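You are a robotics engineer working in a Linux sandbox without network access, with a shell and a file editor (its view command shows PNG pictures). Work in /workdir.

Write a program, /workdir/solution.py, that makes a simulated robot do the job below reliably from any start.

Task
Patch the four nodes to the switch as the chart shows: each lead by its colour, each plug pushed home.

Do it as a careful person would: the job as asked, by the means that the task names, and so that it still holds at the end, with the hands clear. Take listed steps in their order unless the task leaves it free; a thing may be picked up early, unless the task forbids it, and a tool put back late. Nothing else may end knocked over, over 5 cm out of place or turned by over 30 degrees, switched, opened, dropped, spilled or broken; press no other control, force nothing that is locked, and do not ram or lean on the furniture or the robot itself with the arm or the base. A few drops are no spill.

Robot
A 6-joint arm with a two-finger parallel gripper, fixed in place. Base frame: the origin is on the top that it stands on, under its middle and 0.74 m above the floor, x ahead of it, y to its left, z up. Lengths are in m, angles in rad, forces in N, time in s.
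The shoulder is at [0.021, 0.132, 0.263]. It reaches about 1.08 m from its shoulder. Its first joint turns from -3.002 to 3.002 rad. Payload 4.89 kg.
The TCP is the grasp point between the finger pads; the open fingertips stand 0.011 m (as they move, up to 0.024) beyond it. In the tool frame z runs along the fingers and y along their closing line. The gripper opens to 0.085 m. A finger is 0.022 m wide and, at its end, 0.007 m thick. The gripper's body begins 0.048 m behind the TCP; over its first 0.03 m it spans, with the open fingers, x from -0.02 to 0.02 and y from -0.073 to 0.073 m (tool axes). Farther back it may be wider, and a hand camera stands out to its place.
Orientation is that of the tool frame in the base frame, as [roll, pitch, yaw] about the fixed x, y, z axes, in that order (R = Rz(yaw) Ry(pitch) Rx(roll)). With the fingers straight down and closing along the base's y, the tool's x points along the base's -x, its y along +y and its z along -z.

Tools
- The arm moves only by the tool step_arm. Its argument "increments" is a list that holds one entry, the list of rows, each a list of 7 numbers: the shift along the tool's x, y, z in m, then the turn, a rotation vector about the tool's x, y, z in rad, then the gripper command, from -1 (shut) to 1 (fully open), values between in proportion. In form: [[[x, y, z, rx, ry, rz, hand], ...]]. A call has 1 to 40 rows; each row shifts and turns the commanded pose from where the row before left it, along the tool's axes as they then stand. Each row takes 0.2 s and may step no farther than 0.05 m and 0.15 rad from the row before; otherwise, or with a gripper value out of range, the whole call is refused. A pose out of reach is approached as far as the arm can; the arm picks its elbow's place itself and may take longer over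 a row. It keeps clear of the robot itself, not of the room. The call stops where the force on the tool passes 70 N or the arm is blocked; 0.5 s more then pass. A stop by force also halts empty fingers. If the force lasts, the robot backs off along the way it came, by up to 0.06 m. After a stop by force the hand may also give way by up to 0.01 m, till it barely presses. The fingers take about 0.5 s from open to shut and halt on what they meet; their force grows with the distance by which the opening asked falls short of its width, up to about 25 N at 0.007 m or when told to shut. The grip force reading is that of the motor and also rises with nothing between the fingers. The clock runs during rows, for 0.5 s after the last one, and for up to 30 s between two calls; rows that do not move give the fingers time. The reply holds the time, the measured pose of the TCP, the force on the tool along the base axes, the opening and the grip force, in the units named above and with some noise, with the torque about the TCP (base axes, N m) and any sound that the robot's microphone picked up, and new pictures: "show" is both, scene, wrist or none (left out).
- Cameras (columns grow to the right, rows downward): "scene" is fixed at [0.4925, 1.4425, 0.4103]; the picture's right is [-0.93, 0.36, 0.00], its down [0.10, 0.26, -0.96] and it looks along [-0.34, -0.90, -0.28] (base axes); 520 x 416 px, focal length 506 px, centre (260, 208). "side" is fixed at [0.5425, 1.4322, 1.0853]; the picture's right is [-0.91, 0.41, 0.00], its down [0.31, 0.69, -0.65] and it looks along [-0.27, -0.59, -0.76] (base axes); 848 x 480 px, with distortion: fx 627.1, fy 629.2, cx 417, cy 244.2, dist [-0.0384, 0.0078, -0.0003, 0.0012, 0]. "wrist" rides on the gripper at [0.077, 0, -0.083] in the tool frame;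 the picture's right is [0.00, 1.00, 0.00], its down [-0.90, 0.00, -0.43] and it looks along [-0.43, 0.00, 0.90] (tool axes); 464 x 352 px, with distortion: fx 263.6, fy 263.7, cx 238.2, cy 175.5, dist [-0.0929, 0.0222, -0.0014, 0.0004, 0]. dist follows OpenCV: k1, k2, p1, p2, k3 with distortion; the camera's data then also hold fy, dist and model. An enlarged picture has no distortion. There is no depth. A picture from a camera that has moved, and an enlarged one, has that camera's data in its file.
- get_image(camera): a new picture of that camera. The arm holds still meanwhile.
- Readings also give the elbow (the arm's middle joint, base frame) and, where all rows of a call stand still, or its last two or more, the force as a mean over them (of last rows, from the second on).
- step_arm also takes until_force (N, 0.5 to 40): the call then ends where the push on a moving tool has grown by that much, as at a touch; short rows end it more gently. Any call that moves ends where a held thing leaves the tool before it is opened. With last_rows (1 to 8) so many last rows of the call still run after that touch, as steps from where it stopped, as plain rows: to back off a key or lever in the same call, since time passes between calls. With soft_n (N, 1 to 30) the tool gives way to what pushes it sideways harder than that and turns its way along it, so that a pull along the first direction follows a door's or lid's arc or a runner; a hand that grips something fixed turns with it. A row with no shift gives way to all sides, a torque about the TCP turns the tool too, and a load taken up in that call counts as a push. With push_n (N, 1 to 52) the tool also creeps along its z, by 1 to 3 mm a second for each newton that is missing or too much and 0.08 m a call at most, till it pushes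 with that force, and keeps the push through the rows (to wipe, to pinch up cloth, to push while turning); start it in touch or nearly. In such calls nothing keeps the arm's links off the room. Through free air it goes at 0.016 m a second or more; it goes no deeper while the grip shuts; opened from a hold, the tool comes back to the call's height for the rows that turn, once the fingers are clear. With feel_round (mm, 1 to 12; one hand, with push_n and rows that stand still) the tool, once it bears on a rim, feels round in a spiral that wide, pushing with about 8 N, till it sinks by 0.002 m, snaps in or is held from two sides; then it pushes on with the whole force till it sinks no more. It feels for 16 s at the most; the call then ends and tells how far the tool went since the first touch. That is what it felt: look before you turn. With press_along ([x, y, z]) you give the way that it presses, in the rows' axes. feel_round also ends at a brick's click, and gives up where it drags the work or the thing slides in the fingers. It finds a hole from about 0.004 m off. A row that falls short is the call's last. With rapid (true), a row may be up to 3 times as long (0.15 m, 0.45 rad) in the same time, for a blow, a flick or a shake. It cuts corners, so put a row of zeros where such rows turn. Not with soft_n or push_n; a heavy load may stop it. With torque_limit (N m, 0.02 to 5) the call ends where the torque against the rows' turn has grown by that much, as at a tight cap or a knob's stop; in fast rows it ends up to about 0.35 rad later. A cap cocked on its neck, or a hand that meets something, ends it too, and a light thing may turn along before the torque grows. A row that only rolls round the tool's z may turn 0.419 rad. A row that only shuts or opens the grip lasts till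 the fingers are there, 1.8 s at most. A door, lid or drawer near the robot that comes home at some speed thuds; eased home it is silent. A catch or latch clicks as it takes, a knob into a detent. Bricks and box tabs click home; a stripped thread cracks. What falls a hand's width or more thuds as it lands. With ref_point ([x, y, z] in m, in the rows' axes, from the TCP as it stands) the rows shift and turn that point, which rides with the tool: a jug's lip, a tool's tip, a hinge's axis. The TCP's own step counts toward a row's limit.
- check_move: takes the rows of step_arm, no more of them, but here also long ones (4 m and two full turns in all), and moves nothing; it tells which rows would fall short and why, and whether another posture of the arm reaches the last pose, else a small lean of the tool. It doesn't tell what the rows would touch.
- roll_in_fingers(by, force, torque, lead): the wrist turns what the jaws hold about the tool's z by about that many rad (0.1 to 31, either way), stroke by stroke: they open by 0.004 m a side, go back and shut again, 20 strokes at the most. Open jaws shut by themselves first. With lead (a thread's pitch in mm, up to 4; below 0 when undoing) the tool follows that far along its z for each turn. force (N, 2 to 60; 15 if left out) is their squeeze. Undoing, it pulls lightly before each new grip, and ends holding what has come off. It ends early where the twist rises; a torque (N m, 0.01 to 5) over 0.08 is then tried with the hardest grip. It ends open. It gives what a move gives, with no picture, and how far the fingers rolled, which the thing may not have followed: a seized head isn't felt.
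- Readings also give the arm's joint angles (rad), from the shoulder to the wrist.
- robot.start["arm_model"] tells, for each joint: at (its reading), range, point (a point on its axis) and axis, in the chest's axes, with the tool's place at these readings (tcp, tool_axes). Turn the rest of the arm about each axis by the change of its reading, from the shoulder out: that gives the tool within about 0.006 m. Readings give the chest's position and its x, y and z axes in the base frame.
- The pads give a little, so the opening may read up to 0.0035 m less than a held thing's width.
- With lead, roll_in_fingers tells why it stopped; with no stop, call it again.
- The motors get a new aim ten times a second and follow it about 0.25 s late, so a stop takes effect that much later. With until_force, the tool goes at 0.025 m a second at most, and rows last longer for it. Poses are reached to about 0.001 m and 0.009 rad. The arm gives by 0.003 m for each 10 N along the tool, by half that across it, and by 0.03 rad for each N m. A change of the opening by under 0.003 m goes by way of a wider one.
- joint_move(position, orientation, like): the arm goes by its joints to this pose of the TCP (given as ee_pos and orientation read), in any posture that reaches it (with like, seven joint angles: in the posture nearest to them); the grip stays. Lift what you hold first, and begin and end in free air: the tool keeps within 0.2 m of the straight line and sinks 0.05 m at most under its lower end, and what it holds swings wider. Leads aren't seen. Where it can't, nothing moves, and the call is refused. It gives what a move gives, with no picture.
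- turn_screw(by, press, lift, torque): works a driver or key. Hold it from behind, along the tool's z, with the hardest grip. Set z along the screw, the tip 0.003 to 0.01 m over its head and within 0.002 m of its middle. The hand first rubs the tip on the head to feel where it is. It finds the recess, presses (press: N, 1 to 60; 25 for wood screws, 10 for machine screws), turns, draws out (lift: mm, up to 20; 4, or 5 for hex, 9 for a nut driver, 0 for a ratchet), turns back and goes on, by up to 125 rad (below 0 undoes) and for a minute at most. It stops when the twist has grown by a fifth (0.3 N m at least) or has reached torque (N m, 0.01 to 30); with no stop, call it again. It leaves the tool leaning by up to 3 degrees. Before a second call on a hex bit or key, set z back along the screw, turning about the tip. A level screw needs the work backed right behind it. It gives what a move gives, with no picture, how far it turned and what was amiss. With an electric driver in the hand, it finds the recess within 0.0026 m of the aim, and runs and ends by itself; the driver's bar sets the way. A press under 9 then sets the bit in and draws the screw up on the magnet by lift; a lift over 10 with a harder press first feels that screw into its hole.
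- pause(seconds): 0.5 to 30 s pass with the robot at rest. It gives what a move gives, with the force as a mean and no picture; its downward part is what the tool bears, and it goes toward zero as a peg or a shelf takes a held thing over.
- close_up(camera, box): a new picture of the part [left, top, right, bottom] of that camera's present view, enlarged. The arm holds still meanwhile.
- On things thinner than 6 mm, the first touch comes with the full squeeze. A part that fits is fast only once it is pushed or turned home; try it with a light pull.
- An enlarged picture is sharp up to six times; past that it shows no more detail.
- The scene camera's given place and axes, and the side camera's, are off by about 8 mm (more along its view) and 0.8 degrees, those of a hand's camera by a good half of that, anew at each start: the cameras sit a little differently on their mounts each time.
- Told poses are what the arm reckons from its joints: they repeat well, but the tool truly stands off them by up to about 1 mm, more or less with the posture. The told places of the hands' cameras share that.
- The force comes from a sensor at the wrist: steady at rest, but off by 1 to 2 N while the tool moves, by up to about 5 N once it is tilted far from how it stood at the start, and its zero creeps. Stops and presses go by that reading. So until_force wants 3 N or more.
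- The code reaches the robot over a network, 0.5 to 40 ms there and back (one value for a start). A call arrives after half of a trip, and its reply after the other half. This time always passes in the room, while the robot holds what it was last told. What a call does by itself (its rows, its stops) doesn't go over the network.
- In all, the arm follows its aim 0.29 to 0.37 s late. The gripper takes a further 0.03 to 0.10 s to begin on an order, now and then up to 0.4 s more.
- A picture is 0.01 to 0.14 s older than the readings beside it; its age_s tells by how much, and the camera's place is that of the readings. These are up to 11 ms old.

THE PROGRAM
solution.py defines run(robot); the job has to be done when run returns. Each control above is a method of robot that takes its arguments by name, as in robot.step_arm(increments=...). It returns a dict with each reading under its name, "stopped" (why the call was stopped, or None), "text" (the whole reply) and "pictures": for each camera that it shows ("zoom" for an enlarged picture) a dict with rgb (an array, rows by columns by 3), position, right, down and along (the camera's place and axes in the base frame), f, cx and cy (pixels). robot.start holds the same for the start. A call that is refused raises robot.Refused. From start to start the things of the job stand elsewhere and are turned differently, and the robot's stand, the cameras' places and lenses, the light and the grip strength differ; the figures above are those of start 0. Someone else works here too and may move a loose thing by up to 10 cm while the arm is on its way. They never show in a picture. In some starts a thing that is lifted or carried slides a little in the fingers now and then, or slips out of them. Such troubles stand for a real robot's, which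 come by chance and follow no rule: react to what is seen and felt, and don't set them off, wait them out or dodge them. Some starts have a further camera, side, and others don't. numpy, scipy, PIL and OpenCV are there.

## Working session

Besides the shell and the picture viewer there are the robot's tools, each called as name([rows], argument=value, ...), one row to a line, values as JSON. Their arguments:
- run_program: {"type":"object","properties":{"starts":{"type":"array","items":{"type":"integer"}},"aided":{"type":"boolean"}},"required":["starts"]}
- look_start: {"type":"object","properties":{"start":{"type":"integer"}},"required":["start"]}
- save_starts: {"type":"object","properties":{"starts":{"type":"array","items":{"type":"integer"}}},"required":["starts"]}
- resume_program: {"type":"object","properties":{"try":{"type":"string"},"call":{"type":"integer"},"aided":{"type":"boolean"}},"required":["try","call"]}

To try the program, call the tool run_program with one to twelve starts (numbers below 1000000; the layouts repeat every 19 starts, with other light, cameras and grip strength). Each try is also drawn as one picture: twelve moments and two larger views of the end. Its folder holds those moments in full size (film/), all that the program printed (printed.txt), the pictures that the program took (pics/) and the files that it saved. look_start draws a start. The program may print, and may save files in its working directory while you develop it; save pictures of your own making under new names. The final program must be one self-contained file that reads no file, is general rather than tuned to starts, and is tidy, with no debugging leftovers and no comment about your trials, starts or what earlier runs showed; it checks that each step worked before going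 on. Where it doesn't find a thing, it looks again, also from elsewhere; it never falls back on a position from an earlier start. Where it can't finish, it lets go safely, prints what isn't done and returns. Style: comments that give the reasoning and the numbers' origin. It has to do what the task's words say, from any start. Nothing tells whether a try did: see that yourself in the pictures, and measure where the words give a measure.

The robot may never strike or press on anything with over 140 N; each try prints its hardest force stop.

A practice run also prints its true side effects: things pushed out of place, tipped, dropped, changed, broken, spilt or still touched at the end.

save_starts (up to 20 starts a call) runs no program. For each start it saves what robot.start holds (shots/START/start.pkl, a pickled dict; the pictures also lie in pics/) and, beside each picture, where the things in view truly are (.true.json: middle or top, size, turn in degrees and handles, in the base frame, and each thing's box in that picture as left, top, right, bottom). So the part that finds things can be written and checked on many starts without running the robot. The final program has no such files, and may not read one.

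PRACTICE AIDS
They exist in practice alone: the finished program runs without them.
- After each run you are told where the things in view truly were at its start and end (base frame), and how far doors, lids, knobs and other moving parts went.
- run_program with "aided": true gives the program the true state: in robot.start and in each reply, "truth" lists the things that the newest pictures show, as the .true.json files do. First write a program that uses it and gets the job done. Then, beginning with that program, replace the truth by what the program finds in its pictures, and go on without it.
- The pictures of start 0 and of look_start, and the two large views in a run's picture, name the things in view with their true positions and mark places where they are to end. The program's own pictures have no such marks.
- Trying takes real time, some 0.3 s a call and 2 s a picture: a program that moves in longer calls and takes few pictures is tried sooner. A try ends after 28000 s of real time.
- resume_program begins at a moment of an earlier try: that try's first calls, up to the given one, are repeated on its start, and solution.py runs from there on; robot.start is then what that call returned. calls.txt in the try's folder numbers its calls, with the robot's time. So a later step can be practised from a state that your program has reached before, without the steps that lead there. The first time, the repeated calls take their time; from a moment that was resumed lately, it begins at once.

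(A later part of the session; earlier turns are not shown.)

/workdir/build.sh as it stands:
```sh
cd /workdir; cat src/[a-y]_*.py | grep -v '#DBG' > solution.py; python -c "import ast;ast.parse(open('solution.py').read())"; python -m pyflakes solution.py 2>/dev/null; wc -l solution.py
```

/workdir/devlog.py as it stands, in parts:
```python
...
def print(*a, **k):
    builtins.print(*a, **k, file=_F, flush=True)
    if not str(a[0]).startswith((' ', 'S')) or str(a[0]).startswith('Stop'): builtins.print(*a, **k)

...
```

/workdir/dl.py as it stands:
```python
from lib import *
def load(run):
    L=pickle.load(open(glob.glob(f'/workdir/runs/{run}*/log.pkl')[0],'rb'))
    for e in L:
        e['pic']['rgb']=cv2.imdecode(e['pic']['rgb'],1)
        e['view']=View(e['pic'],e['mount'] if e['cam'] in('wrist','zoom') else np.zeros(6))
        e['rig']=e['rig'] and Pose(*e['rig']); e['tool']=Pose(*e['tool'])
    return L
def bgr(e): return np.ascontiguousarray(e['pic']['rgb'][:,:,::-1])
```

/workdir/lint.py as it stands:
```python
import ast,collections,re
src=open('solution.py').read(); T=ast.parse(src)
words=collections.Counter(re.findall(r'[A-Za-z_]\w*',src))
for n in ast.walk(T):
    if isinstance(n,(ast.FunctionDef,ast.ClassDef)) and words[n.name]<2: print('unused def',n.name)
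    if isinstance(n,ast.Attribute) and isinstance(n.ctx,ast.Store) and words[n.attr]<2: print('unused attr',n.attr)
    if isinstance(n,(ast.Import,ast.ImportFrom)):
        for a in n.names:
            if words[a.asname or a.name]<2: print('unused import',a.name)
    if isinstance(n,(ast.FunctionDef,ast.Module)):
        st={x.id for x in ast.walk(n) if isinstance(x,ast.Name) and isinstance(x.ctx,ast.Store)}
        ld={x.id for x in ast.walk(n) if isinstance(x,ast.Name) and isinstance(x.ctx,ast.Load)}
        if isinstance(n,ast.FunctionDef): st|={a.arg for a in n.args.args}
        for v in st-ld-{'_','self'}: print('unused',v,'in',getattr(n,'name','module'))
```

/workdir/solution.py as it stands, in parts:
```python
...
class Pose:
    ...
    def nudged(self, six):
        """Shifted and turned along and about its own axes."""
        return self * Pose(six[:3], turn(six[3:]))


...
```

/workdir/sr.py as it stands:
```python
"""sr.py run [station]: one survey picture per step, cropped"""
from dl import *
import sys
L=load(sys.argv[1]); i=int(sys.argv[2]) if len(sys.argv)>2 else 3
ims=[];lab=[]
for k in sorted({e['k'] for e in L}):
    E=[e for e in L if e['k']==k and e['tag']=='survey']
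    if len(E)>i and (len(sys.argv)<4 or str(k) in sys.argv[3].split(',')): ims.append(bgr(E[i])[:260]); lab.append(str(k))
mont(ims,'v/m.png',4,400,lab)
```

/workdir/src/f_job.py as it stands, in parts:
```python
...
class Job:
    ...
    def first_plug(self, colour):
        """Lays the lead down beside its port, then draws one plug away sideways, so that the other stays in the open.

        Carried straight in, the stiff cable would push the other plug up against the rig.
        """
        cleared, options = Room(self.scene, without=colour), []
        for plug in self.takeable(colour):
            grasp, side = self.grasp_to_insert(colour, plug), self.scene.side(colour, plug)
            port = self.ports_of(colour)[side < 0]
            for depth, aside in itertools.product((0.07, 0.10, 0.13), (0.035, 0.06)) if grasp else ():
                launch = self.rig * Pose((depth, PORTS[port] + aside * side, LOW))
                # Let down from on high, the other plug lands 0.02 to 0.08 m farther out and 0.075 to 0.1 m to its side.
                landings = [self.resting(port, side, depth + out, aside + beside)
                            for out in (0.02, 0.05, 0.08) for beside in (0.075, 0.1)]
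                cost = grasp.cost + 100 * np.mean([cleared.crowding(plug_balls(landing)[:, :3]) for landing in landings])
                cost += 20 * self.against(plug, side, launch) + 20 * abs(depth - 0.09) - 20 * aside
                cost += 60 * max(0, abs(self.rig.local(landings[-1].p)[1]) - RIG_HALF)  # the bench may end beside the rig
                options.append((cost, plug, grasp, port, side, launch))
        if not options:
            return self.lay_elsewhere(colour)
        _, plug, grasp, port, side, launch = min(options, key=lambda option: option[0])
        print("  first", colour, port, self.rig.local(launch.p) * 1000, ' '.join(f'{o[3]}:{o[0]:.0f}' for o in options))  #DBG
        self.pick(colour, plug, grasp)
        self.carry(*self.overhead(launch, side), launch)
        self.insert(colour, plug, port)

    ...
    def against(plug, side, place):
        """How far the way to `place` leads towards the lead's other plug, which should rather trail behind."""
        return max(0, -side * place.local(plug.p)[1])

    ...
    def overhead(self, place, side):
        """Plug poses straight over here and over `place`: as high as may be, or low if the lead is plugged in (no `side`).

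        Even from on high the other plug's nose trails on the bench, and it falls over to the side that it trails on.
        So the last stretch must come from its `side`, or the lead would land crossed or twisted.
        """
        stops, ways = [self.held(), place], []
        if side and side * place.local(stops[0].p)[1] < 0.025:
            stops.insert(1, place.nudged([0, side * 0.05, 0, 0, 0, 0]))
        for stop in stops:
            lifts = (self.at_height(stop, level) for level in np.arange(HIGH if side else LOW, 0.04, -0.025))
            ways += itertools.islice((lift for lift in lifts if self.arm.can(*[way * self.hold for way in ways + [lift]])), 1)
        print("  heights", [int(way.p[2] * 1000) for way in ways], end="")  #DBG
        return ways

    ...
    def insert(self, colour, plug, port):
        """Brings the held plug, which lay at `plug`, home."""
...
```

run_program(starts=[381,382,384,385,387,388,390,394,396,398], aided=true)

```text
start 381: the program ran to its end; ended at 855 s after 440 calls; force stops 0; side effects: none; picture: runs/027_start381/film.png
truly, at the start (base frame, m): red patch lead middle [0.276, 0.787, 0.003]; red patch plug middle [0.185, 0.765, 0.006], turned 90.0 degrees; red patch plug middle [0.184, 0.808, 0.006], turned 90.0 degrees; green patch lead middle [0.3, 0.618, 0.003]; green patch plug middle [0.209, 0.599, 0.006], turned 89.0 degrees; green patch plug middle [0.209, 0.642, 0.006], turned 89.0 degrees; yellow patch lead middle [0.245, 0.877, 0.003]; yellow patch plug middle [0.155, 0.852, 0.006], turned 92.0 degrees; yellow patch plug middle [0.153, 0.895, 0.006], turned 92.0 degrees; blue patch lead middle [0.277, 0.682, 0.003]; blue patch plug middle [0.183, 0.684, 0.006], turned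 75.0 degrees; blue patch plug middle [0.194, 0.725, 0.006], turned 75.0 degrees
truly, at the end (base frame, m): red patch lead middle [0.178, 0.672, 0.023]; red patch plug middle [0.099, 0.592, 0.042], turned 91.0 degrees; red patch plug middle [0.1, 0.754, 0.042], turned 87.0 degrees; green patch lead middle [0.187, 0.665, 0.022]; green patch plug middle [0.098, 0.637, 0.042], turned 90.0 degrees; green patch plug middle [0.099, 0.695, 0.042], turned 90.0 degrees; yellow patch lead middle [0.187, 0.815, 0.023]; yellow patch plug middle [0.1, 0.785, 0.042], turned 90.0 degrees; yellow patch plug middle [0.098, 0.843, 0.042], turned 90.0 degrees; blue patch lead middle [0.178, 0.808, 0.021]; blue patch plug middle [0.1, 0.726, 0.042], turned 93.0 degrees; blue patch plug middle [0.099, 0.888, 0.042], turned 89.0 degrees; patch rig middle [0.037, 0.74, 0.04], turned 90.0 degrees; yellow node module middle [0.177, 0.955, 0.031], turned 90.0 degrees; green node module middle [0.082, 0.955, 0.031], turned 90.0 degrees; orange node module middle [0.177, 0.997, 0.031], turned 90.0 degrees
All four leads are patched and latched.

start 382: the program ran to its end; ended at 844 s after 435 calls; force stops 0; side effects: none; picture: runs/027_start382/film.png
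truly, at the start (base frame, m): red patch lead middle [0.316, 0.782, 0.003]; red patch plug middle [0.225, 0.759, 0.006], turned 91.0 degrees; red patch plug middle [0.224, 0.802, 0.006], turned 91.0 degrees; green patch lead middle [0.316, 0.61, 0.003]; green patch plug middle [0.228, 0.578, 0.006], turned 97.0 degrees; green patch plug middle [0.223, 0.621, 0.006], turned 97.0 degrees; yellow patch lead middle [0.303, 0.887, 0.003]; yellow patch plug middle [0.216, 0.855, 0.006], turned 97.0 degrees; yellow patch plug middle [0.21, 0.898, 0.006], turned 97.0 degrees; blue patch lead middle [0.277, 0.708, 0.003]; blue patch plug middle [0.188, 0.678, 0.006], turned 95.0 degrees; blue patch plug middle [0.184, 0.721, 0.006], turned 95.0 degrees; patch chart middle [-0.103, 0.733, 0.13], turned 81.0 degrees; patch rig middle [0.063, 0.737, 0.04], turned 91.0 degrees; orange t-shirt middle [0.127, 0.393, 0.03], its own corners (two of the hem, then the upper outer ends) [[0.162, 0.382, 0.002], [0.152, 0.324, 0.002], [0.171, 0.361, 0.023], [0.092, 0.393, 0.002]], the middle of its top edge [0.093, 0.33, 0.002], 21% lying open
truly, at the end (base frame, m): red patch lead middle [0.204, 0.672, 0.023]; red patch plug middle [0.127, 0.59, 0.042], turned 93.0 degrees; red patch plug middle [0.123, 0.752, 0.042], turned 90.0 degrees; green patch lead middle [0.214, 0.665, 0.022]; green patch plug middle [0.126, 0.635, 0.042], turned 91.0 degrees; green patch plug middle [0.126, 0.693, 0.042], turned 91.0 degrees; yellow patch lead middle [0.211, 0.814, 0.025]; yellow patch plug middle [0.124, 0.783, 0.042], turned 91.0 degrees; yellow patch plug middle [0.122, 0.841, 0.042], turned 91.0 degrees; blue patch lead middle [0.202, 0.807, 0.021]; blue patch plug middle [0.125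, 0.724, 0.042], turned 94.0 degrees; blue patch plug middle [0.121, 0.886, 0.042], turned 88.0 degrees; patch rig middle [0.062, 0.737, 0.04], turned 91.0 degrees; yellow node module middle [0.178, 0.955, 0.031], turned 90.0 degrees; green node module middle [0.083, 0.955, 0.031], turned 90.0 degrees; power module middle [0.278, 0.955, 0.026], turned 90.0 degrees
All four leads are patched and latched.

start 384: the program ran to its end; ended at 1004 s after 487 calls; force stops 0; side effects: none; picture: runs/027_start384/film.png
truly, at the start (base frame, m): red patch lead middle [0.3, 0.768, 0.003]; red patch plug middle [0.207, 0.754, 0.006], turned 85.0 degrees; red patch plug middle [0.211, 0.797, 0.006], turned 85.0 degrees; green patch lead middle [0.298, 0.612, 0.003]; green patch plug middle [0.208, 0.584, 0.006], turned 94.0 degrees; green patch plug middle [0.205, 0.627, 0.006], turned 94.0 degrees; yellow patch lead middle [0.256, 0.902, 0.003]; yellow patch plug middle [0.181, 0.849, 0.006], turned 115.0 degrees; yellow patch plug middle [0.162, 0.888, 0.006], turned 115.0 degrees; blue patch lead middle [0.229, 0.708, 0.003]; blue patch plug middle [0.138, 0.686, 0.006], turned 90.0 degrees; blue patch plug middle [0.138, 0.729, 0.006], turned 90.0 degrees; patch rig middle [0.031, 0.74, 0.039], turned 94.0 degrees; orange t-shirt middle [0.127, 0.393, 0.03], its own corners (two of the hem, then the upper outer ends) [[0.162, 0.382, 0.001], [0.152, 0.324, 0.002], [0.171, 0.361, 0.023], [0.092, 0.393, 0.001]], the middle of its top edge [0.093, 0.329, 0.002], 21% lying open; patch chart middle [-0.129, 0.764, 0.13], turned 90.0 degrees; yellow node module middle [0.178, 0.955, 0.03], turned 90.0 degrees
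truly, at the end (base frame, m): red patch lead middle [0.176, 0.681, 0.023]; red patch plug middle [0.103, 0.596, 0.042], turned 94.0 degrees; red patch plug middle [0.092, 0.758, 0.042], turned 91.0 degrees; green patch lead middle [0.185, 0.675, 0.022]; green patch plug middle [0.099, 0.642, 0.042], turned 93.0 degrees; green patch plug middle [0.096, 0.7, 0.042], turned 93.0 degrees; yellow patch lead middle [0.175, 0.82, 0.024]; yellow patch plug middle [0.09, 0.789, 0.043], turned 94.0 degrees; yellow patch plug middle [0.086, 0.847, 0.042], turned 93.0 degrees; blue patch lead middle [0.168, 0.815, 0.021]; blue patch plug middle [0.094, 0.73, 0.042], turned 96.0 degrees; blue patch plug middle [0.084, 0.892, 0.042], turned 91.0 degrees; patch rig middle [0.031, 0.74, 0.039], turned 94.0 degrees; yellow node module middle [0.178, 0.955, 0.03], turned 90.0 degrees; green node module middle [0.083, 0.955, 0.03], turned 90.0 degrees; orange node module middle [0.178, 0.997, 0.03], turned 90.0 degrees
the fingers didn't close on the yellow lead as they should; looking again
All four leads are patched and latched.

start 385: the program ran to its end; ended at 808 s after 420 calls; force stops 0; side effects: none; picture: runs/027_start385/film.png
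truly, at the start (base frame, m): red patch lead middle [0.669, -0.243, 0.003]; red patch plug middle [0.697, -0.332, 0.006], turned -176.0 degrees; red patch plug middle [0.654, -0.335, 0.006], turned -176.0 degrees; green patch lead middle [0.867, -0.23, 0.003]; green patch plug middle [0.86, -0.324, 0.006], turned 163.0 degrees; green patch plug middle [0.819, -0.311, 0.006], turned 163.0 degrees; yellow patch lead middle [0.551, -0.239, 0.003]; yellow patch plug middle [0.603, -0.317, 0.006], turned -160.0 degrees; yellow patch plug middle [0.562, -0.332, 0.006], turned -160.0 degrees; blue patch lead middle [0.759, -0.22, 0.003]; blue patch plug middle [0.778, -0.312, 0.006], turned 178.0 degrees; blue patch plug middle [0.735, -0.311, 0.006], turned 178.0 degrees; power module middle [0.495, -0.222, 0.026], turned 180.0 degrees; grey relay middle [0.453, -0.222, 0.023], turned -180.0 degrees; yellow node module middle [0.495, -0.322, 0.031], turned -180.0 degrees; orange node module middle [0.453, -0.322, 0.031], turned -180.0 degrees
truly, at the end (base frame, m): red patch lead middle [0.782, -0.304, 0.021]; red patch plug middle [0.86, -0.386, 0.042], turned -180.0 degrees; red patch plug middle [0.698, -0.38, 0.042], turned 176.0 degrees; green patch lead middle [0.79, -0.296, 0.022]; green patch plug middle [0.815, -0.385, 0.042], turned 177.0 degrees; green patch plug middle [0.757, -0.382, 0.042], turned 178.0 degrees; yellow patch lead middle [0.643, -0.289, 0.024]; yellow patch plug middle [0.668, -0.378, 0.042], turned 177.0 degrees; yellow patch plug middle [0.61, -0.375, 0.042], turned 178.0 degrees; blue patch lead middle [0.648, -0.298, 0.023]; blue patch plug middle [0.727, -0.381, 0.042], turned 180.0 degrees; blue patch plug middle [0.564, -0.374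, 0.042], turned 177.0 degrees; patch rig middle [0.71, -0.442, 0.04], turned 177.0 degrees; yellow node module middle [0.495, -0.322, 0.031], turned -180.0 degrees; green node module middle [0.495, -0.417, 0.031], turned -180.0 degrees; power module middle [0.495, -0.222, 0.026], turned 180.0 degrees
All four leads are patched and latched.

start 387: the program ran to its end; ended at 871 s after 444 calls; force stops 0; side effects: none; picture: runs/027_start387/film.png
truly, at the start (base frame, m): red patch lead middle [0.283, 0.798, 0.003]; red patch plug middle [0.193, 0.77, 0.006], turned 94.0 degrees; red patch plug middle [0.19, 0.813, 0.006], turned 94.0 degrees; green patch lead middle [0.3, 0.613, 0.003]; green patch plug middle [0.212, 0.582, 0.006], turned 96.0 degrees; green patch plug middle [0.207, 0.625, 0.006], turned 96.0 degrees; yellow patch lead middle [0.257, 0.871, 0.003]; yellow patch plug middle [0.165, 0.855, 0.006], turned 87.0 degrees; yellow patch plug middle [0.168, 0.898, 0.006], turned 87.0 degrees; blue patch lead middle [0.271, 0.687, 0.003]; blue patch plug middle [0.177, 0.685, 0.006], turned 78.0 degrees; blue patch plug middle [0.186, 0.727, 0.006], turned 78.0 degrees; orange t-shirt middle [0.127, 0.393, 0.03], its own corners (two of the hem, then the upper outer ends) [[0.162, 0.382, 0.002], [0.152, 0.324, 0.002], [0.171, 0.361, 0.023], [0.092, 0.393, 0.002]], the middle of its top edge [0.093, 0.33, 0.002], 21% lying open
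truly, at the end (base frame, m): red patch lead middle [0.178, 0.67, 0.022]; red patch plug middle [0.098, 0.591, 0.042], turned 91.0 degrees; red patch plug middle [0.1, 0.754, 0.042], turned 87.0 degrees; green patch lead middle [0.186, 0.665, 0.022]; green patch plug middle [0.098, 0.636, 0.042], turned 90.0 degrees; green patch plug middle [0.099, 0.695, 0.042], turned 90.0 degrees; yellow patch lead middle [0.188, 0.813, 0.023]; yellow patch plug middle [0.1, 0.784, 0.042], turned 90.0 degrees; yellow patch plug middle [0.1, 0.843, 0.042], turned 90.0 degrees; blue patch lead middle [0.179, 0.807, 0.022]; blue patch plug middle [0.1, 0.725, 0.042], turned 93.0 degrees; blue patch plug middle [0.1, 0.888, 0.042], turned 87.0 degrees; patch rig middle [0.037, 0.74, 0.04], turned 90.0 degrees; yellow node module middle [0.178, 0.955, 0.031], turned 90.0 degrees; green node module middle [0.083, 0.955, 0.031], turned 90.0 degrees; patch chart middle [-0.098, 0.761, 0.13], turned 91.0 degrees
All four leads are patched and latched.

start 388: the program ran to its end; ended at 859 s after 442 calls; force stops 0; side effects: none; picture: runs/027_start388/film.png
truly, at the start (base frame, m): red patch lead middle [0.23, 0.787, 0.003]; red patch plug middle [0.137, 0.769, 0.006], turned 87.0 degrees; red patch plug middle [0.139, 0.812, 0.006], turned 87.0 degrees; green patch lead middle [0.274, 0.621, 0.003]; green patch plug middle [0.184, 0.596, 0.006], turned 92.0 degrees; green patch plug middle [0.182, 0.639, 0.006], turned 92.0 degrees; yellow patch lead middle [0.307, 0.885, 0.003]; yellow patch plug middle [0.22, 0.85, 0.006], turned 99.0 degrees; yellow patch plug middle [0.214, 0.893, 0.006], turned 99.0 degrees; blue patch lead middle [0.272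, 0.717, 0.003]; blue patch plug middle [0.182, 0.691, 0.006], turned 93.0 degrees; blue patch plug middle [0.18, 0.734, 0.006], turned 93.0 degrees; orange t-shirt middle [0.127, 0.393, 0.03], its own corners (two of the hem, then the upper outer ends) [[0.162, 0.382, 0.002], [0.152, 0.324, 0.002], [0.171, 0.361, 0.023], [0.092, 0.393, 0.002]], the middle of its top edge [0.093, 0.33, 0.002], 21% lying open; patch chart middle [-0.083, 0.724, 0.13], turned 89.0 degrees; patch rig middle [0.038, 0.74, 0.04], turned 90.0 degrees
truly, at the end (base frame, m): red patch lead middle [0.178, 0.671, 0.021]; red patch plug middle [0.1, 0.592, 0.042], turned 91.0 degrees; red patch plug middle [0.1, 0.754, 0.042], turned 87.0 degrees; green patch lead middle [0.187, 0.666, 0.022]; green patch plug middle [0.1, 0.637, 0.042], turned 90.0 degrees; green patch plug middle [0.099, 0.695, 0.042], turned 90.0 degrees; yellow patch lead middle [0.188, 0.814, 0.025]; yellow patch plug middle [0.099, 0.785, 0.042], turned 90.0 degrees; yellow patch plug middle [0.1, 0.843, 0.042], turned 90.0 degrees; blue patch lead middle [0.18, 0.807, 0.024]; blue patch plug middle [0.1, 0.726, 0.042], turned 93.0 degrees; blue patch plug middle [0.1, 0.888, 0.042], turned 87.0 degrees; patch rig middle [0.038, 0.74, 0.04], turned 90.0 degrees; yellow node module middle [0.178, 0.955, 0.031], turned 90.0 degrees; green node module middle [0.083, 0.955, 0.031], turned 90.0 degrees; patch chart middle [-0.083, 0.724, 0.13], turned 89.0 degrees
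All four leads are patched and latched.

start 390: the program ran to its end; ended at 816 s after 416 calls; force stops 0; side effects: none; picture: runs/027_start390/film.png
truly, at the start (base frame, m): red patch lead middle [0.671, -0.222, 0.003]; red patch plug middle [0.696, -0.313, 0.006], turned -178.0 degrees; red patch plug middle [0.653, -0.314, 0.006], turned -178.0 degrees; green patch lead middle [0.811, -0.213, 0.003]; green patch plug middle [0.857, -0.295, 0.006], turned -164.0 degrees; green patch plug middle [0.816, -0.307, 0.006], turned -164.0 degrees; yellow patch lead middle [0.559, -0.205, 0.003]; yellow patch plug middle [0.595, -0.292, 0.006], turned -171.0 degrees; yellow patch plug middle [0.552, -0.299, 0.006], turned -171.0 degrees; blue patch lead middle [0.763, -0.283, 0.003]; blue patch plug middle [0.773, -0.376, 0.006], turned 173.0 degrees; blue patch plug middle [0.73, -0.371, 0.006], turned 173.0 degrees; green node module middle [0.495, -0.417, 0.031], turned -180.0 degrees; red node module middle [0.453, -0.417, 0.031], turned -180.0 degrees; yellow node module middle [0.495, -0.322, 0.031], turned -180.0 degrees; orange node module middle [0.453, -0.322, 0.031], turned -180.0 degrees
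truly, at the end (base frame, m): red patch lead middle [0.776, -0.338, 0.023]; red patch plug middle [0.858, -0.416, 0.042], turned -177.0 degrees; red patch plug middle [0.695, -0.419, 0.042], turned 179.0 degrees; green patch lead middle [0.783, -0.33, 0.022]; green patch plug middle [0.813, -0.418, 0.042], turned -179.0 degrees; green patch plug middle [0.755, -0.418, 0.042], turned -179.0 degrees; yellow patch lead middle [0.634, -0.333, 0.022]; yellow patch plug middle [0.665, -0.419, 0.042], turned -179.0 degrees; yellow patch plug middle [0.607, -0.421, 0.042], turned -179.0 degrees; blue patch lead middle [0.64, -0.341, 0.022]; blue patch plug middle [0.724, -0.418, 0.042], turned -176.0 degrees; blue patch plug middle [0.561, -0.422, 0.042], turned -180.0 degrees; patch rig middle [0.711, -0.481, 0.04], turned -179.0 degrees; green node module middle [0.495, -0.417, 0.031], turned -180.0 degrees; yellow node module middle [0.495, -0.322, 0.031], turned -180.0 degrees; patch chart middle [0.726, -0.609, 0.13], turned -178.0 degrees
All four leads are patched and latched.

start 394: the program ran to its end; ended at 795 s after 415 calls; force stops 0; side effects: none; picture: runs/027_start394/film.png
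truly, at the start (base frame, m): red patch lead middle [0.245, 0.783, 0.003]; red patch plug middle [0.152, 0.769, 0.006], turned 85.0 degrees; red patch plug middle [0.155, 0.812, 0.006], turned 85.0 degrees; green patch lead middle [0.268, 0.612, 0.003]; green patch plug middle [0.177, 0.59, 0.006], turned 91.0 degrees; green patch plug middle [0.177, 0.633, 0.006], turned 91.0 degrees; yellow patch lead middle [0.265, 0.897, 0.003]; yellow patch plug middle [0.183, 0.853, 0.006], turned 105.0 degrees; yellow patch plug middle [0.172, 0.894, 0.006], turned 105.0 degrees; blue patch lead middle [0.315, 0.726, 0.003]; blue patch plug middle [0.224, 0.699, 0.006], turned 93.0 degrees; blue patch plug middle [0.222, 0.742, 0.006], turned 93.0 degrees
truly, at the end (base frame, m): red patch lead middle [0.139, 0.674, 0.027]; red patch plug middle [0.092, 0.595, 0.042], turned 94.0 degrees; red patch plug middle [0.085, 0.757, 0.042], turned 89.0 degrees; green patch lead middle [0.176, 0.672, 0.022]; green patch plug middle [0.09, 0.64, 0.042], turned 92.0 degrees; green patch plug middle [0.087, 0.698, 0.042], turned 92.0 degrees; yellow patch lead middle [0.17, 0.821, 0.024]; yellow patch plug middle [0.083, 0.788, 0.042], turned 92.0 degrees; yellow patch plug middle [0.081, 0.846, 0.042], turned 92.0 degrees; blue patch lead middle [0.163, 0.815, 0.025]; blue patch plug middle [0.087, 0.729, 0.042], turned 95.0 degrees; blue patch plug middle [0.08, 0.892, 0.042], turned 91.0 degrees; patch rig middle [0.024, 0.741, 0.04], turned 92.0 degrees; yellow node module middle [0.178, 0.955, 0.031], turned 90.0 degrees; green node module middle [0.083, 0.955, 0.031], turned 90.0 degrees; patch chart middle [-0.116, 0.743, 0.13], turned 86.0 degrees
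All four leads are patched and latched.

start 396: the program ran to its end; ended at 928 s after 464 calls; force stops 0; side effects: none; picture: runs/027_start396/film.png
truly, at the start (base frame, m): red patch lead middle [0.244, 0.797, 0.003]; red patch plug middle [0.158, 0.759, 0.006], turned 100.0 degrees; red patch plug middle [0.15, 0.801, 0.006], turned 100.0 degrees; green patch lead middle [0.288, 0.608, 0.003]; green patch plug middle [0.199, 0.578, 0.006], turned 96.0 degrees; green patch plug middle [0.195, 0.621, 0.006], turned 96.0 degrees; yellow patch lead middle [0.299, 0.876, 0.003]; yellow patch plug middle [0.206, 0.863, 0.006], turned 84.0 degrees; yellow patch plug middle [0.21, 0.906, 0.006], turned 84.0 degrees; blue patch lead middle [0.245, 0.696, 0.003]; blue patch plug middle [0.154, 0.669, 0.006], turned 93.0 degrees; blue patch plug middle [0.152, 0.712, 0.006], turned 93.0 degrees; orange t-shirt middle [0.127, 0.393, 0.03], its own corners (two of the hem, then the upper outer ends) [[0.162, 0.382, 0.002], [0.152, 0.324, 0.002], [0.171, 0.361, 0.023], [0.092, 0.393, 0.002]], the middle of its top edge [0.093, 0.33, 0.002], 21% lying open
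truly, at the end (base frame, m): red patch lead middle [0.168, 0.664, 0.021]; red patch plug middle [0.085, 0.588, 0.042], turned 89.0 degrees; red patch plug middle [0.093, 0.75, 0.042], turned 84.0 degrees; green patch lead middle [0.176, 0.657, 0.022]; green patch plug middle [0.087, 0.633, 0.042], turned 87.0 degrees; green patch plug middle [0.09, 0.691, 0.042], turned 87.0 degrees; yellow patch lead middle [0.185, 0.806, 0.025]; yellow patch plug middle [0.095, 0.781, 0.042], turned 87.0 degrees; yellow patch plug middle [0.099, 0.839, 0.042], turned 87.0 degrees; blue patch lead middle [0.176, 0.799, 0.024]; blue patch plug middle [0.092, 0.722, 0.042], turned 90.0 degrees; blue patch plug middle [0.1, 0.884, 0.042], turned 85.0 degrees; patch rig middle [0.031, 0.739, 0.04], turned 87.0 degrees; yellow node module middle [0.178, 0.955, 0.031], turned 90.0 degrees; green node module middle [0.083, 0.955, 0.031], turned 90.0 degrees; patch chart middle [-0.12, 0.745, 0.13], turned 89.0 degrees
All four leads are patched and latched.

start 398: the program ran to its end; ended at 834 s after 418 calls; force stops 0; side effects: none; picture: runs/027_start398/film.png
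truly, at the start (base frame, m): red patch lead middle [0.652, -0.197, 0.003]; red patch plug middle [0.695, -0.28, 0.006], turned -166.0 degrees; red patch plug middle [0.653, -0.291, 0.006], turned -166.0 degrees; green patch lead middle [0.864, -0.227, 0.003]; green patch plug middle [0.864, -0.321, 0.006], turned 167.0 degrees; green patch plug middle [0.822, -0.311, 0.006], turned 167.0 degrees; yellow patch lead middle [0.55, -0.189, 0.003]; yellow patch plug middle [0.59, -0.274, 0.006], turned -168.0 degrees; yellow patch plug middle [0.548, -0.283, 0.006], turned -168.0 degrees; blue patch lead middle [0.781, -0.215, 0.003]; blue patch plug middle [0.782, -0.309, 0.006], turned 167.0 degrees; blue patch plug middle [0.74, -0.299, 0.006], turned 167.0 degrees; power module middle [0.495, -0.222, 0.026], turned 180.0 degrees; grey relay middle [0.453, -0.222, 0.023], turned -180.0 degrees; yellow node module middle [0.495, -0.322, 0.031], turned -180.0 degrees; orange node module middle [0.453, -0.322, 0.031], turned -180.0 degrees
truly, at the end (base frame, m): red patch lead middle [0.763, -0.277, 0.022]; red patch plug middle [0.844, -0.355, 0.042], turned -177.0 degrees; red patch plug middle [0.682, -0.357, 0.042], turned 178.0 degrees; green patch lead middle [0.769, -0.268, 0.023]; green patch plug middle [0.799, -0.356, 0.042], turned -179.0 degrees; green patch plug middle [0.741, -0.356, 0.042], turned -179.0 degrees; yellow patch lead middle [0.621, -0.271, 0.021]; yellow patch plug middle [0.651, -0.358, 0.042], turned -179.0 degrees; yellow patch plug middle [0.593, -0.358, 0.042], turned -179.0 degrees; blue patch lead middle [0.627, -0.279, 0.021]; blue patch plug middle [0.71, -0.356, 0.042], turned -177.0 degrees; blue patch plug middle [0.547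, -0.359, 0.042], turned 180.0 degrees; patch rig middle [0.697, -0.419, 0.04], turned -179.0 degrees; yellow node module middle [0.495, -0.322, 0.031], turned -180.0 degrees; power module middle [0.495, -0.222, 0.026], turned 180.0 degrees; green node module middle [0.495, -0.417, 0.031], turned -180.0 degrees
All four leads are patched and latched.
```

```bash
cd /workdir; for d in runs/027*; do echo "== $d: steps $(grep -c '  next' $d/details.txt) lays $(grep -c '  lay' $d/details.txt) pinches $(grep -c '  lay.*True' $d/details.txt) feel $(grep -c 'feel' $d/details.txt) unsnapped $(grep -c 'push.*False' $d/details.txt)"; done; grep -B5 -A12 "didn't close" runs/027_start384/details.txt | cut -c1-180; echo; head -22 runs/027_start394/details.txt | cut -c1-180; python sr.py 027_start394 3 0,1,2,3,4,5,6,10
```

```text
== runs/027_start381: steps 12 lays 4 pinches 0 feel 1 unsnapped 0
== runs/027_start382: steps 12 lays 4 pinches 0 feel 2 unsnapped 0
== runs/027_start384: steps 14 lays 5 pinches 1 feel 3 unsnapped 0
== runs/027_start385: steps 11 lays 3 pinches 0 feel 0 unsnapped 0
== runs/027_start387: steps 12 lays 4 pinches 0 feel 0 unsnapped 0
== runs/027_start388: steps 12 lays 4 pinches 0 feel 1 unsnapped 0
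== runs/027_start390: steps 11 lays 3 pinches 0 feel 0 unsnapped 0
== runs/027_start394: steps 11 lays 3 pinches 0 feel 1 unsnapped 0
== runs/027_start396: steps 13 lays 5 pinches 0 feel 2 unsnapped 0
== runs/027_start398: steps 11 lays 3 pinches 0 feel 0 unsnapped 0
  push 13/-0 11/2 9/5 7/4 6/6 6/8 5/9 4/12 2/10 0/10 True [ 0.5 -0.5  0.2] pull -7.2 0.6
  rig /4/4C/ [-1.3 -0.3  1.5 -0.3]S10 #365 A3B12D y(170,140,6,10°) y(169,123,10,-6°)
  next yellow False {('green', 'red'), ('red', 'blue')} 
  first yellow 4 [70. 80. 70.] 4:7 4:14 4:8 4:14 4:9 4:15
  above [ 1.6 -1.1 -1.3] -1 0 0.26 False  gentle 0.0152  cost 3.3 grip 0.002 [-1.  -2.9  6.4]
the fingers didn't close on the yellow lead as they should; looking again
   [375 stop: stopped in row 2: the force on the tool changed by as much as was aske]
  rig /4/4C/ [-1.2 -0.3  1.5 -0.3]S11 #385 A3B12D y(169,127,6,-10°) y(166,143,6,5°)
  next yellow False {('green', 'red'), ('red', 'blue')} 
  lay yellow [169.  126.7   6. ] [190.   57.5   6. ] 5.3 True
  cost 0.6 grip 0.0029 [ 0.2 -1.7  2.2]
  heights [114, 89]  rig /4/4C/ [-1.1 -0.4  1.6 -0.4]S12 #404 A3B12D y(189,65,6,-2°) y(188,146,6,-20°)
  next yellow False {('green', 'red'), ('red', 'blue')} 
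  first yellow C [130.  68.  70.] 4:4 4:11 4:5 4:11 4:6 4:12 C:9 C:10 C:5 C:7 C:3 C:5
  above [-0.  -1.1  0. ] 2 -4 0.1 True  gentle 0.0152  cost 0.7 grip 0.0144 [-0.1 -1.2  1.1]
  heights [89, 289, 289]  hover C [2.5 0.9 1. ] 4.1 0.004 across 0.8
   [426 stop: stopped in row 2: it sank and bears again, or is held from two sides; ]
  push 14/0 13/5 13/8 feel 6/4 6/6 6/10 5/11 4/13 2/12 1/12 True [ 0.9 -1.1  1.7] pull -4.8 0.3

S0 #27  r(85,65,6,-8°) r(79,22,6,-7°) y(114,106,6,11°) y(105,148,6,11°) g(97,-158,6,-1°) g(99,-115,6,-1°) b(149,-51,6,1°) b(148,-7,6,1°)
  next green True  
  lay green [  98.7 -114.9    6. ] [ 190.  -107.5    6. ] 0.9 False
  above [-0.2  1.2  0. ] -1 0 0.02 True  gentle 0.0151  cost 0.0 grip 0.0143 [-0.3  0.1  0.9]
  heights [290, 290, 290]S1 #48  r(85,65,6,-8°) r(79,22,6,-7°) y(114,106,6,11°) y(105,148,6,11°) g(191,-107,6,7°) g(212,-178,6,25°) b(149,-50,6,1°) b(149,-7,6,1°)
  next red False  
  first red 3 [ 70. -45.  70.] 3:2 3:2 3:5 3:3 3:8 3:5 A:5 A:4 A:8 A:6 A:9 A:7
  above [-0.3  0.1  0. ] 1 0 0.017 True  gentle 0.0151  cost 0.0 grip 0.0143 [0.3 0.  0.8]
  heights [290, 290, 290]  rig BCD/ [-0.3  0.4  0.4  0.4]  hover 3 [0.4 0.3 0.2] -1.1 0.005 across 0.1
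  push 14/0 12/0 9/3 7/3 5/7 5/9 4/11 3/12 0/9 True [0.3 0.1 0. ] pull -4.7 0.3
S2 #89 3 r(56,67,6,-72°) y(114,105,6,11°) y(104,147,6,11°) g(213,-178,6,25°) g(191,-107,6,7°) b(149,-51,6,1°) b(148,-7,6,1°)
  next red False {('red', 'blue')} ['red']
  above [-0.4  0.5  0. ] -1 -3 0.042 True  gentle 0.0156  cost 1.4 grip 0.0143 [ 0.2 -0.1  0.3]
  rig 12/ [-0.2 -0.4 -0.5 -0.4]  hover A [-4.5  0.  -0.2] 2.2 0.005 across 2.5
  push 15/2 12/3 9/4 8/5 8/7 7/9 6/11 5/10 3/10 True [ 2.9 -0.4  1.5] pull -5.4 0.4
S3 #127 A3 y(114,106,6,11°) y(105,148,6,11°) g(192,-107,6,7°) g(213,-178,6,25°) b(149,-7,6,0°) b(150,-52,6,2°)
  next yellow True  
  lay yellow [114.4 105.9   6. ] [190.   97.5   6. ] 0.8 False
  above [-0.2 -0.5  0. ] 2 0 0.023 True  gentle 0.0151  cost 0.0 grip 0.0143 [-0.5 -0.1  0.9]
  heights [165, 165]S4 #148 A3 y(190,97,6,0°) y(171,136,6,4°) g(192,-107,6,7°) g(213,-178,6,25°) b(149,-7,6,1°) b(150,-52,6,2°)
  next blue False  
  first blue D [100.  89.  70.] D:-0 D:-1 D:-0 D:-1 D:0 D:-0 2:3 2:4 2:7 2:7 2:10 2:10
```

View /workdir/v/m.png

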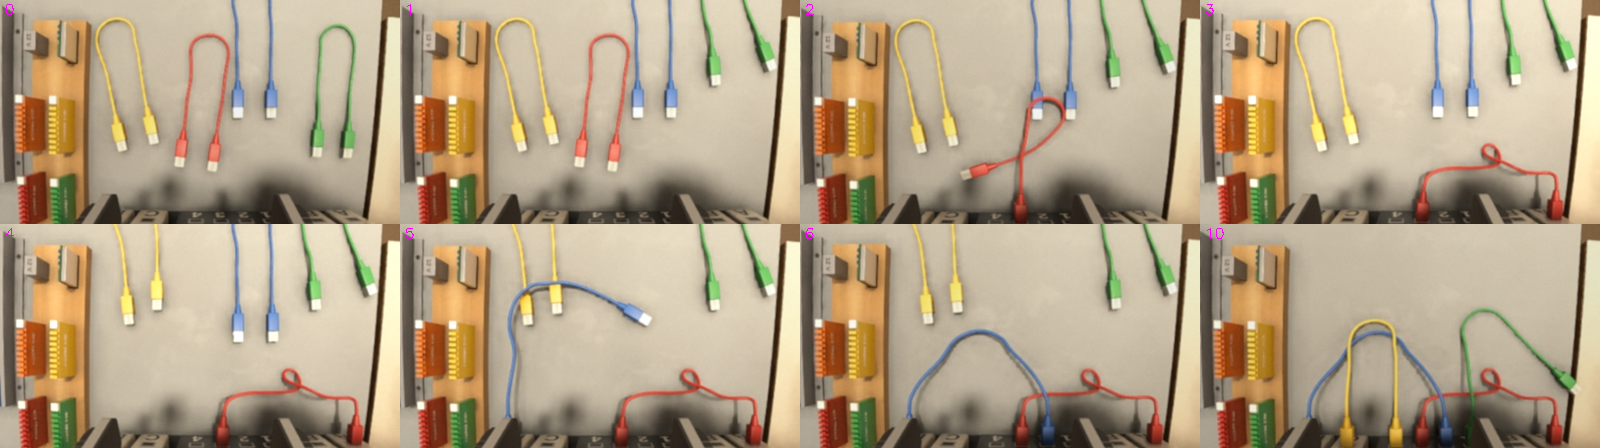

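```bash
cd /workdir; cat > t24.py <<'E'
import glob,re,numpy as np
P=dict(zip("AB1234CD", (-149,-103,-45,-15,15,45,103,149)))
low=dict(red='A',green='B',yellow='4',blue='2')
rows=[]
for d in sorted(glob.glob('runs/021*')+glob.glob('runs/026*')+glob.glob('runs/027*')):
    T=open(d+'/details.txt').read(); B=re.split(r'S\d+ #\d+',T)[1:]
    for a,b in zip(B,B[1:]):
        m=re.search(r'first (\w+) (\w) \[([^\]]*)\]',a); h=re.search(r'heights \[([^\]]*)\]',a)
        if not m or not h or 'True [' not in a: continue
        c,port=m[1],m[2]; L=[float(x) for x in m[3].split()]; side=1 if low[c]==port else -1
        f=lambda t:[tuple(map(int,x)) for x in re.findall(c[0]+r'\((-?\d+),(-?\d+),(-?\d+),(-?\d+)',t.split('\n')[0])]
        A,Bb=f(a),f(b)
        if len(A)!=2 or len(Bb)!=1: continue
        p=min(A,key=lambda q:side*q[1])
        rows.append((side*(L[1]-p[1]),p[0]-L[0],side*(Bb[0][1]-L[1]),Bb[0][0]-L[0],h[1],d[-3:],c))
rows.sort(reverse=True); print(len(rows))
for r in rows:
    if r[0]>20 or r[2]<50: print(*r)
print(np.percentile([r[2] for r in rows],[5,25,50,75,95]))
E
python t24.py
```

```text
113
112.0 87.0 78.0 16.0 288, 288, 288 132 yellow
111.0 85.0 81.0 16.0 289, 289, 289 398 yellow
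111.0 15.0 -114.0 -13.0 289, 289, 289 128 red
110.0 15.0 -112.0 -14.0 290, 290, 290 394 red
93.0 71.0 67.0 10.0 115, 290, 290 394 yellow
90.0 58.0 95.0 23.0 290, 290, 290 131 green
90.0 56.0 88.0 4.0 290, 290, 290 389 green
89.0 59.0 88.0 12.0 289, 289, 289 397 green
89.0 54.0 92.0 21.0 290, 290, 290 388 green
78.0 58.0 79.0 3.0 89, 289, 289 384 yellow
75.0 71.0 68.0 35.0 190, 290, 290 391 yellow
47.0 130.0 96.0 69.0 265, 190, 290 389 yellow
32.0 140.0 95.0 42.0 289, 289, 289 392 green
[70.6 79.  85.  92.  99. ]
```

```bash
cd /workdir; python - <<'E'
def rep(a,b):
    global s
    assert s.count(a)==1,(s.count(a),a)
    s=s.replace(a,b)
p='src/f_job.py'; s=open(p).read()
rep('''        So the last stretch must come from its `side`, or the lead would land crossed or twisted.
''','''        So the last stretch must come from its `side`, or the lead would land crossed or twisted. After a
        long way against that side it also comes from farther out, since a mere turning back wouldn't swing it round.
''')
rep('''            stops.insert(1, place.nudged([0, side * 0.05, 0, 0, 0, 0]))
''','''            stops.insert(1, place.nudged([0.5 * self.against(stops[0], side, place), side * 0.05, 0, 0, 0, 0]))
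''')
rep("cost += 20 * self.against(plug, side, launch)","cost += 30 * self.against(plug, side, launch)")
open(p,'w').write(s)
E
sh build.sh; python lint.py; awk 'length>130' solution.py; grep -n -i -E "DBG|start [0-9]|\brun[s]? [0-9]|trial|open\(|pickle|truth" solution.py; sed -n 60,190p src/b_rig.py; cat src/d_chart.py
```

```text
1607 solution.py
unused CELL in module
unused def run
unused def __call__
unused def __mul__
    for middle in (PORTS["C"], PORTS["D"]):
        shade[abs(y - middle) < 0.019] = 1.0
        shade[(abs(y - middle) < 0.012) & (x > -0.088) & (x < -0.038)] = 0.75  # vents
        shade[(abs(y - middle) < 0.007) & (abs(x + 0.017) < 0.008)] = 0.65  # letter
    for middle in (PORTS["3"], PORTS["4"]):
        shade[(abs(y - middle) < 0.005) & (abs(x + 0.011) < 0.007)] = 0.45  # number
    size = round(RIG_DEPTH / cell), round(2 * RIG_HALF / cell)
    return cv2.resize(shade.astype(np.float32), size, interpolation=cv2.INTER_AREA)


def rig_guesses(view, middle, span, cell):
    """[(score, pose)] of places within `span` of `middle` whose tops look like the rig's.

    The tops look much the same from behind, so the front is the side with four colours on a plain bench.
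    """
    steps = np.arange(-span, span, cell)
    points = plane_grid(Pose(middle), steps, steps)
    floor = view.sample(view.rgb, points)
    if not floor.any():
        return []
    maps = colour_maps(view.rgb, white_of(floor[floor.min(-1) >= np.percentile(floor.min(-1)[floor.any(-1)], 70)]))
    disc = cv2.getStructuringElement(cv2.MORPH_ELLIPSE, (15, 15))
    thin = np.dstack([cv2.morphologyEx(m, cv2.MORPH_TOPHAT, disc) > 0.25 for m in maps.values()])
    thin = view.sample(thin.astype(np.float32), points)
    tops = np.log(view.sample(view.grey, points + RIG_HEIGHT * UP) + 30)
    shade = np.log(floor.astype(np.float32).max(-1) + 30)
    busy = (cv2.morphologyEx(shade, cv2.MORPH_GRADIENT, np.ones((3, 3))) > 0.5) | (shade < np.log(30 + 60))
    template = tops_template(cell)

    def fine(image):
        """Only the steps along the row: the gaps between the boxes fix the heading."""
        return cv2.Sobel(cv2.GaussianBlur(image, (0, 0), 0.7), cv2.CV_32F, 0, 1)

    n, found = len(steps), []
    for yaw in np.arange(0, 360, 3) * DEG:
        warp = cv2.getRotationMatrix2D((span / cell, span / cell), yaw / DEG, 1.0)
        turned = cv2.warpAffine(tops, warp, (n, n), borderMode=cv2.BORDER_REPLICATE)
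        score = 1.0
        for image, pattern in ((turned, template), (fine(turned), fine(template))):
            score = score * np.clip(cv2.matchTemplate(image, pattern, cv2.TM_CCOEFF_NORMED), 0, 1)
        # A lead covers about 2 % of the 0.30 x 0.34 m in front of the rig; a third of that counts in full.
        leads, clutter = [
            cv2.blur(cv2.warpAffine(layer, warp, (n, n)), (round(length / cell), len(template)), anchor=(0, 0))
            [:len(score), template.shape[1] - 1:] for layer, length in ((thin, 0.30), (busy.astype(np.float32), 0.2))]
        score *= (0.1 + 0.9 * np.minimum(leads / 0.007, 1).mean(-1)) * (1 - 0.9 * clutter)
        row, column = np.unravel_index(score.argmax(), score.shape)
        place = [steps[column] + RIG_DEPTH - cell / 2, steps[row] + RIG_HALF - cell / 2, 0]
        found.append((float(score.max()), flat_pose(flat_pose(middle, yaw)(place), yaw)))
    return distinct(found)


def rig_search(picture, shifts, middle, span, cell, mount=np.zeros(6)):
    """[(score, pose, mount)] with the camera at these shifts along its view, where its place is least sure.

    From 0.3 m, a shift of 12 mm scales the tops by 4 %, and the gaps between the boxes no longer match.
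    """
    mounts = [mount + [0, 0, shift, 0, 0, 0] for shift in shifts]
    return distinct([(*guess, m) for m in mounts for guess in rig_guesses(View(picture, m), middle, span, cell)])


def distinct(guesses):
    """The best of each cluster of (score, pose, ...), best first."""
    kept = []
    for guess in sorted(guesses, key=lambda g: -g[0]):
        score, pose = guess[:2]
        if score > 0.05 and all(np.linalg.norm(pose.p - other[1].p) > 0.06
                                or np.linalg.norm(turn_between(pose.R, other[1].R)) > 0.6 for other in kept):
            kept.append(guess)
    return kept


def port_template(name, half_width, cell):
    """A port from the front: a 12.8 x 9.2 mm hole in a light 18.4 x 14.8 mm frame, on white or black."""
    y, z = np.meshgrid(np.arange(-half_width, half_width + cell / 2, cell), np.arange(-0.009, 0.00901, cell))

    def box(width, height):
        return np.clip((width / 2 - abs(y)) / cell + 0.5, 0, 1) * np.clip((height / 2 - abs(z)) / cell + 0.5, 0, 1)

    frame, hole = box(0.0184, 0.0148), box(0.0128, 0.0092)
    shade = 1 - 0.2 * frame - 0.55 * hole if name.isalpha() else frame - hole
    return cv2.GaussianBlur(shade.astype(np.float32), (0, 0), 0.0004 / cell)


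def spot_ports(view, rig, search, half_width=0.0115, cell=0.00025):
    """{port: pixel} for the ports that show clearly within `search` m of their places."""
    spots, grey = {}, view.grey
    reach = round(search / cell)
    for name in PORTS:
        middle = rig(port_place(name))
        sight = view.camera.p - middle
        if sight @ rig.R[:, 0] < 0.45 * np.linalg.norm(sight) or not view.holds(view.project(middle), 16):
            continue
        template = port_template(name, half_width, cell)
        rows, columns = [(np.arange(k + 2 * reach) - (k + 2 * reach - 1) / 2) * cell for k in template.shape]
        face = Pose(middle, rig.R[:, [1, 2, 0]])
        match = cv2.matchTemplate(view.sample(grey, plane_grid(face, columns, rows)), template, cv2.TM_CCOEFF_NORMED)
        i, j = np.unravel_index(match.argmax(), match.shape)
        if match[i, j] > 0.88 and 0 < min(i, j) and max(i, j) < 2 * reach:
            def peak(a, b, c):
                return 0.5 * (a - c) / (a + c - 2 * b)
            offset = np.array([j + peak(*match[i, j - 1:j + 2]), i + peak(*match[i - 1:i + 2, j]), reach]) - reach
            spots[name] = view.project(face(offset * cell))
    return spots


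def fit_rig(sightings, rig, mount, loose, fit_mount):
    """Rig pose, camera mount and the misses (m) that best explain [(view, {port: pixel})].

    `loose` is how far the rig may be from `rig`: (x, y, z, yaw).
    The mount is known to 5 mm across the view, 8 mm along it and 0.5 degrees.
    """
    def unpack(v):
        moved = rig.nudged([v[0], v[1], v[2], 0, 0, v[3]])
        return moved, (v[4:] if fit_mount else mount)

    def misses(v):
        moved, mounted = unpack(v)
        out = []
        for view, spots in sightings:
            if spots:
                camera = view.told.nudged(mounted)
                places = moved([port_place(name) for name in spots])
                metres = camera.local(places)[:, 2:] / view.focal
                out.append((view.project(places, camera) - list(spots.values())) * metres)
        return np.vstack(out)

    sigmas = np.r_[loose, 0.005, 0.005, 0.008, [0.009] * 3] if fit_mount else np.array(loose)
    begin = np.r_[np.zeros(4), mount] if fit_mount else np.zeros(4)
    best = least_squares(lambda v: np.r_[misses(v).ravel() / 0.0002, v / sigmas], begin,
                         x_scale=sigmas, loss="soft_l1").x
    return *unpack(best), np.linalg.norm(misses(best), axis=1)


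# ---------------------------------------------------------------- the chart
# Each row reads "NODE <letter>", a badge in the lead's colour, "PORT <digit>".

def find_badges(view):
    """[(colour, corners)] from the top row down, corners from the upper left clockwise; or None."""
    options = []
    for colour, saturation in colour_maps(view.rgb, white_of(view.rgb[view.grey >= np.percentile(view.grey, 75)])).items():
        boxes = []
        for contour in cv2.findContours((saturation > 0.33).astype(np.uint8), cv2.RETR_EXTERNAL, cv2.CHAIN_APPROX_SIMPLE)[0]:
            box = cv2.minAreaRect(contour)
            short, long = sorted(box[1])
            if short > 6 and 2 < long / short < 6 and cv2.contourArea(cv2.convexHull(contour)) > 0.8 * short * long:
                boxes.append((colour, cv2.boxPoints(box), long))
        options.append(boxes)
    down = -view.camera.R[2, :2] / np.linalg.norm(view.camera.R[2, :2])
    right = np.array([down[1], -down[0]])
    for rows in itertools.product(*options):
        rows = sorted(rows, key=lambda row: row[1].mean(0) @ down)
        widths = np.array([long for _, _, long in rows])
        steps = np.diff([box.mean(0) for _, box, _ in rows], axis=0) / widths.mean()
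        if np.ptp(widths) < 0.3 * widths.mean() and np.ptp(steps, axis=0).max() < 0.15 and (steps @ down).max() < 0.7:
            angles = [np.arctan2((box - box.mean(0)) @ down, (box - box.mean(0)) @ right) for _, box, _ in rows]
            return [(colour, box[np.argsort(angle)]) for (colour, box, _), angle in zip(rows, angles)]
    return None


def glyph_code(ink):
    """A glyph brought to one size and blurred, so that its shape counts and its typeface doesn't."""
    x, y, width, height = cv2.boundingRect(ink)
    narrow = int(np.clip(32 * width / height, 4, 20))
    code = np.zeros((32, 28), np.float32)
    code[4:28, 14 - narrow // 2:][:, :narrow] = cv2.resize(np.float32(ink[y:y + height, x:x + width] > 0), (narrow, 24))
    code = cv2.GaussianBlur(code, (0, 0), 1.5).ravel()
    return (code - code.mean()) / np.linalg.norm(code - code.mean())


def read_glyphs(glyphs, alphabet):
    """The four glyphs as characters, each one used once; or None if they aren't clear."""
    models = [[glyph_code(cv2.putText(np.zeros((120, 120), np.uint8), c, (15, 100), font, 3.5, 255, 12)) for c in alphabet]
              for font in (cv2.FONT_HERSHEY_SIMPLEX, cv2.FONT_HERSHEY_COMPLEX)]
    likeness = np.inner([glyph_code(glyph) for glyph in glyphs], models).max(1)
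    best = likeness.argmax(1)
    return [alphabet[i] for i in best] if len(set(best)) == 4 and likeness.max(1).min() > 0.7 else None


def read_chart(view):
    """{colour: (node, switch port)}, or None if the picture doesn't show the whole chart clearly."""
    badges = find_badges(view)
    if badges is None:
        return None
    # On the straightened sheet a badge is 160 x 42 px and a row 66 px high, as on the printed one.
    badge = np.array([(-80, -21), (80, -21), (80, 21), (-80, 21)]) + (280, 33)
    straighten = cv2.findHomography(np.vstack([box for _, box in badges]),
                                    np.vstack([badge + (0, 66 * i) for i in range(4)]).astype(np.float32))[0]
    sheet = cv2.warpPerspective(view.grey, straighten, (560, 4 * 66), flags=cv2.INTER_CUBIC)
    paper = cv2.morphologyEx(sheet, cv2.MORPH_CLOSE, np.ones((15, 15)))
    ink = cv2.threshold(np.uint8(np.clip(sheet / (paper + 1), 0, 1) * 255), 0, 1, cv2.THRESH_BINARY_INV | cv2.THRESH_OTSU)[1]
    letters, digits = [], []
    for row in np.split(ink, 4):
        for part, glyphs in ((row[:, :194], letters), (row[:, 366:], digits)):
            _, labels, stats, _ = cv2.connectedComponentsWithStats(np.ascontiguousarray(part))
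            shapes = [i for i, (_, _, width, height, _) in enumerate(stats) if 18 < height < 44 and width > 6]
            if not shapes:
                return None
            glyphs.append(np.uint8(labels == max(shapes, key=lambda i: stats[i, 0])))  # the last one of its words
    nodes, ports = read_glyphs(letters, "ABCD"), read_glyphs(digits, "1234")
    return nodes and ports and {colour: pair for (colour, _), pair in zip(badges, zip(nodes, ports))}
```

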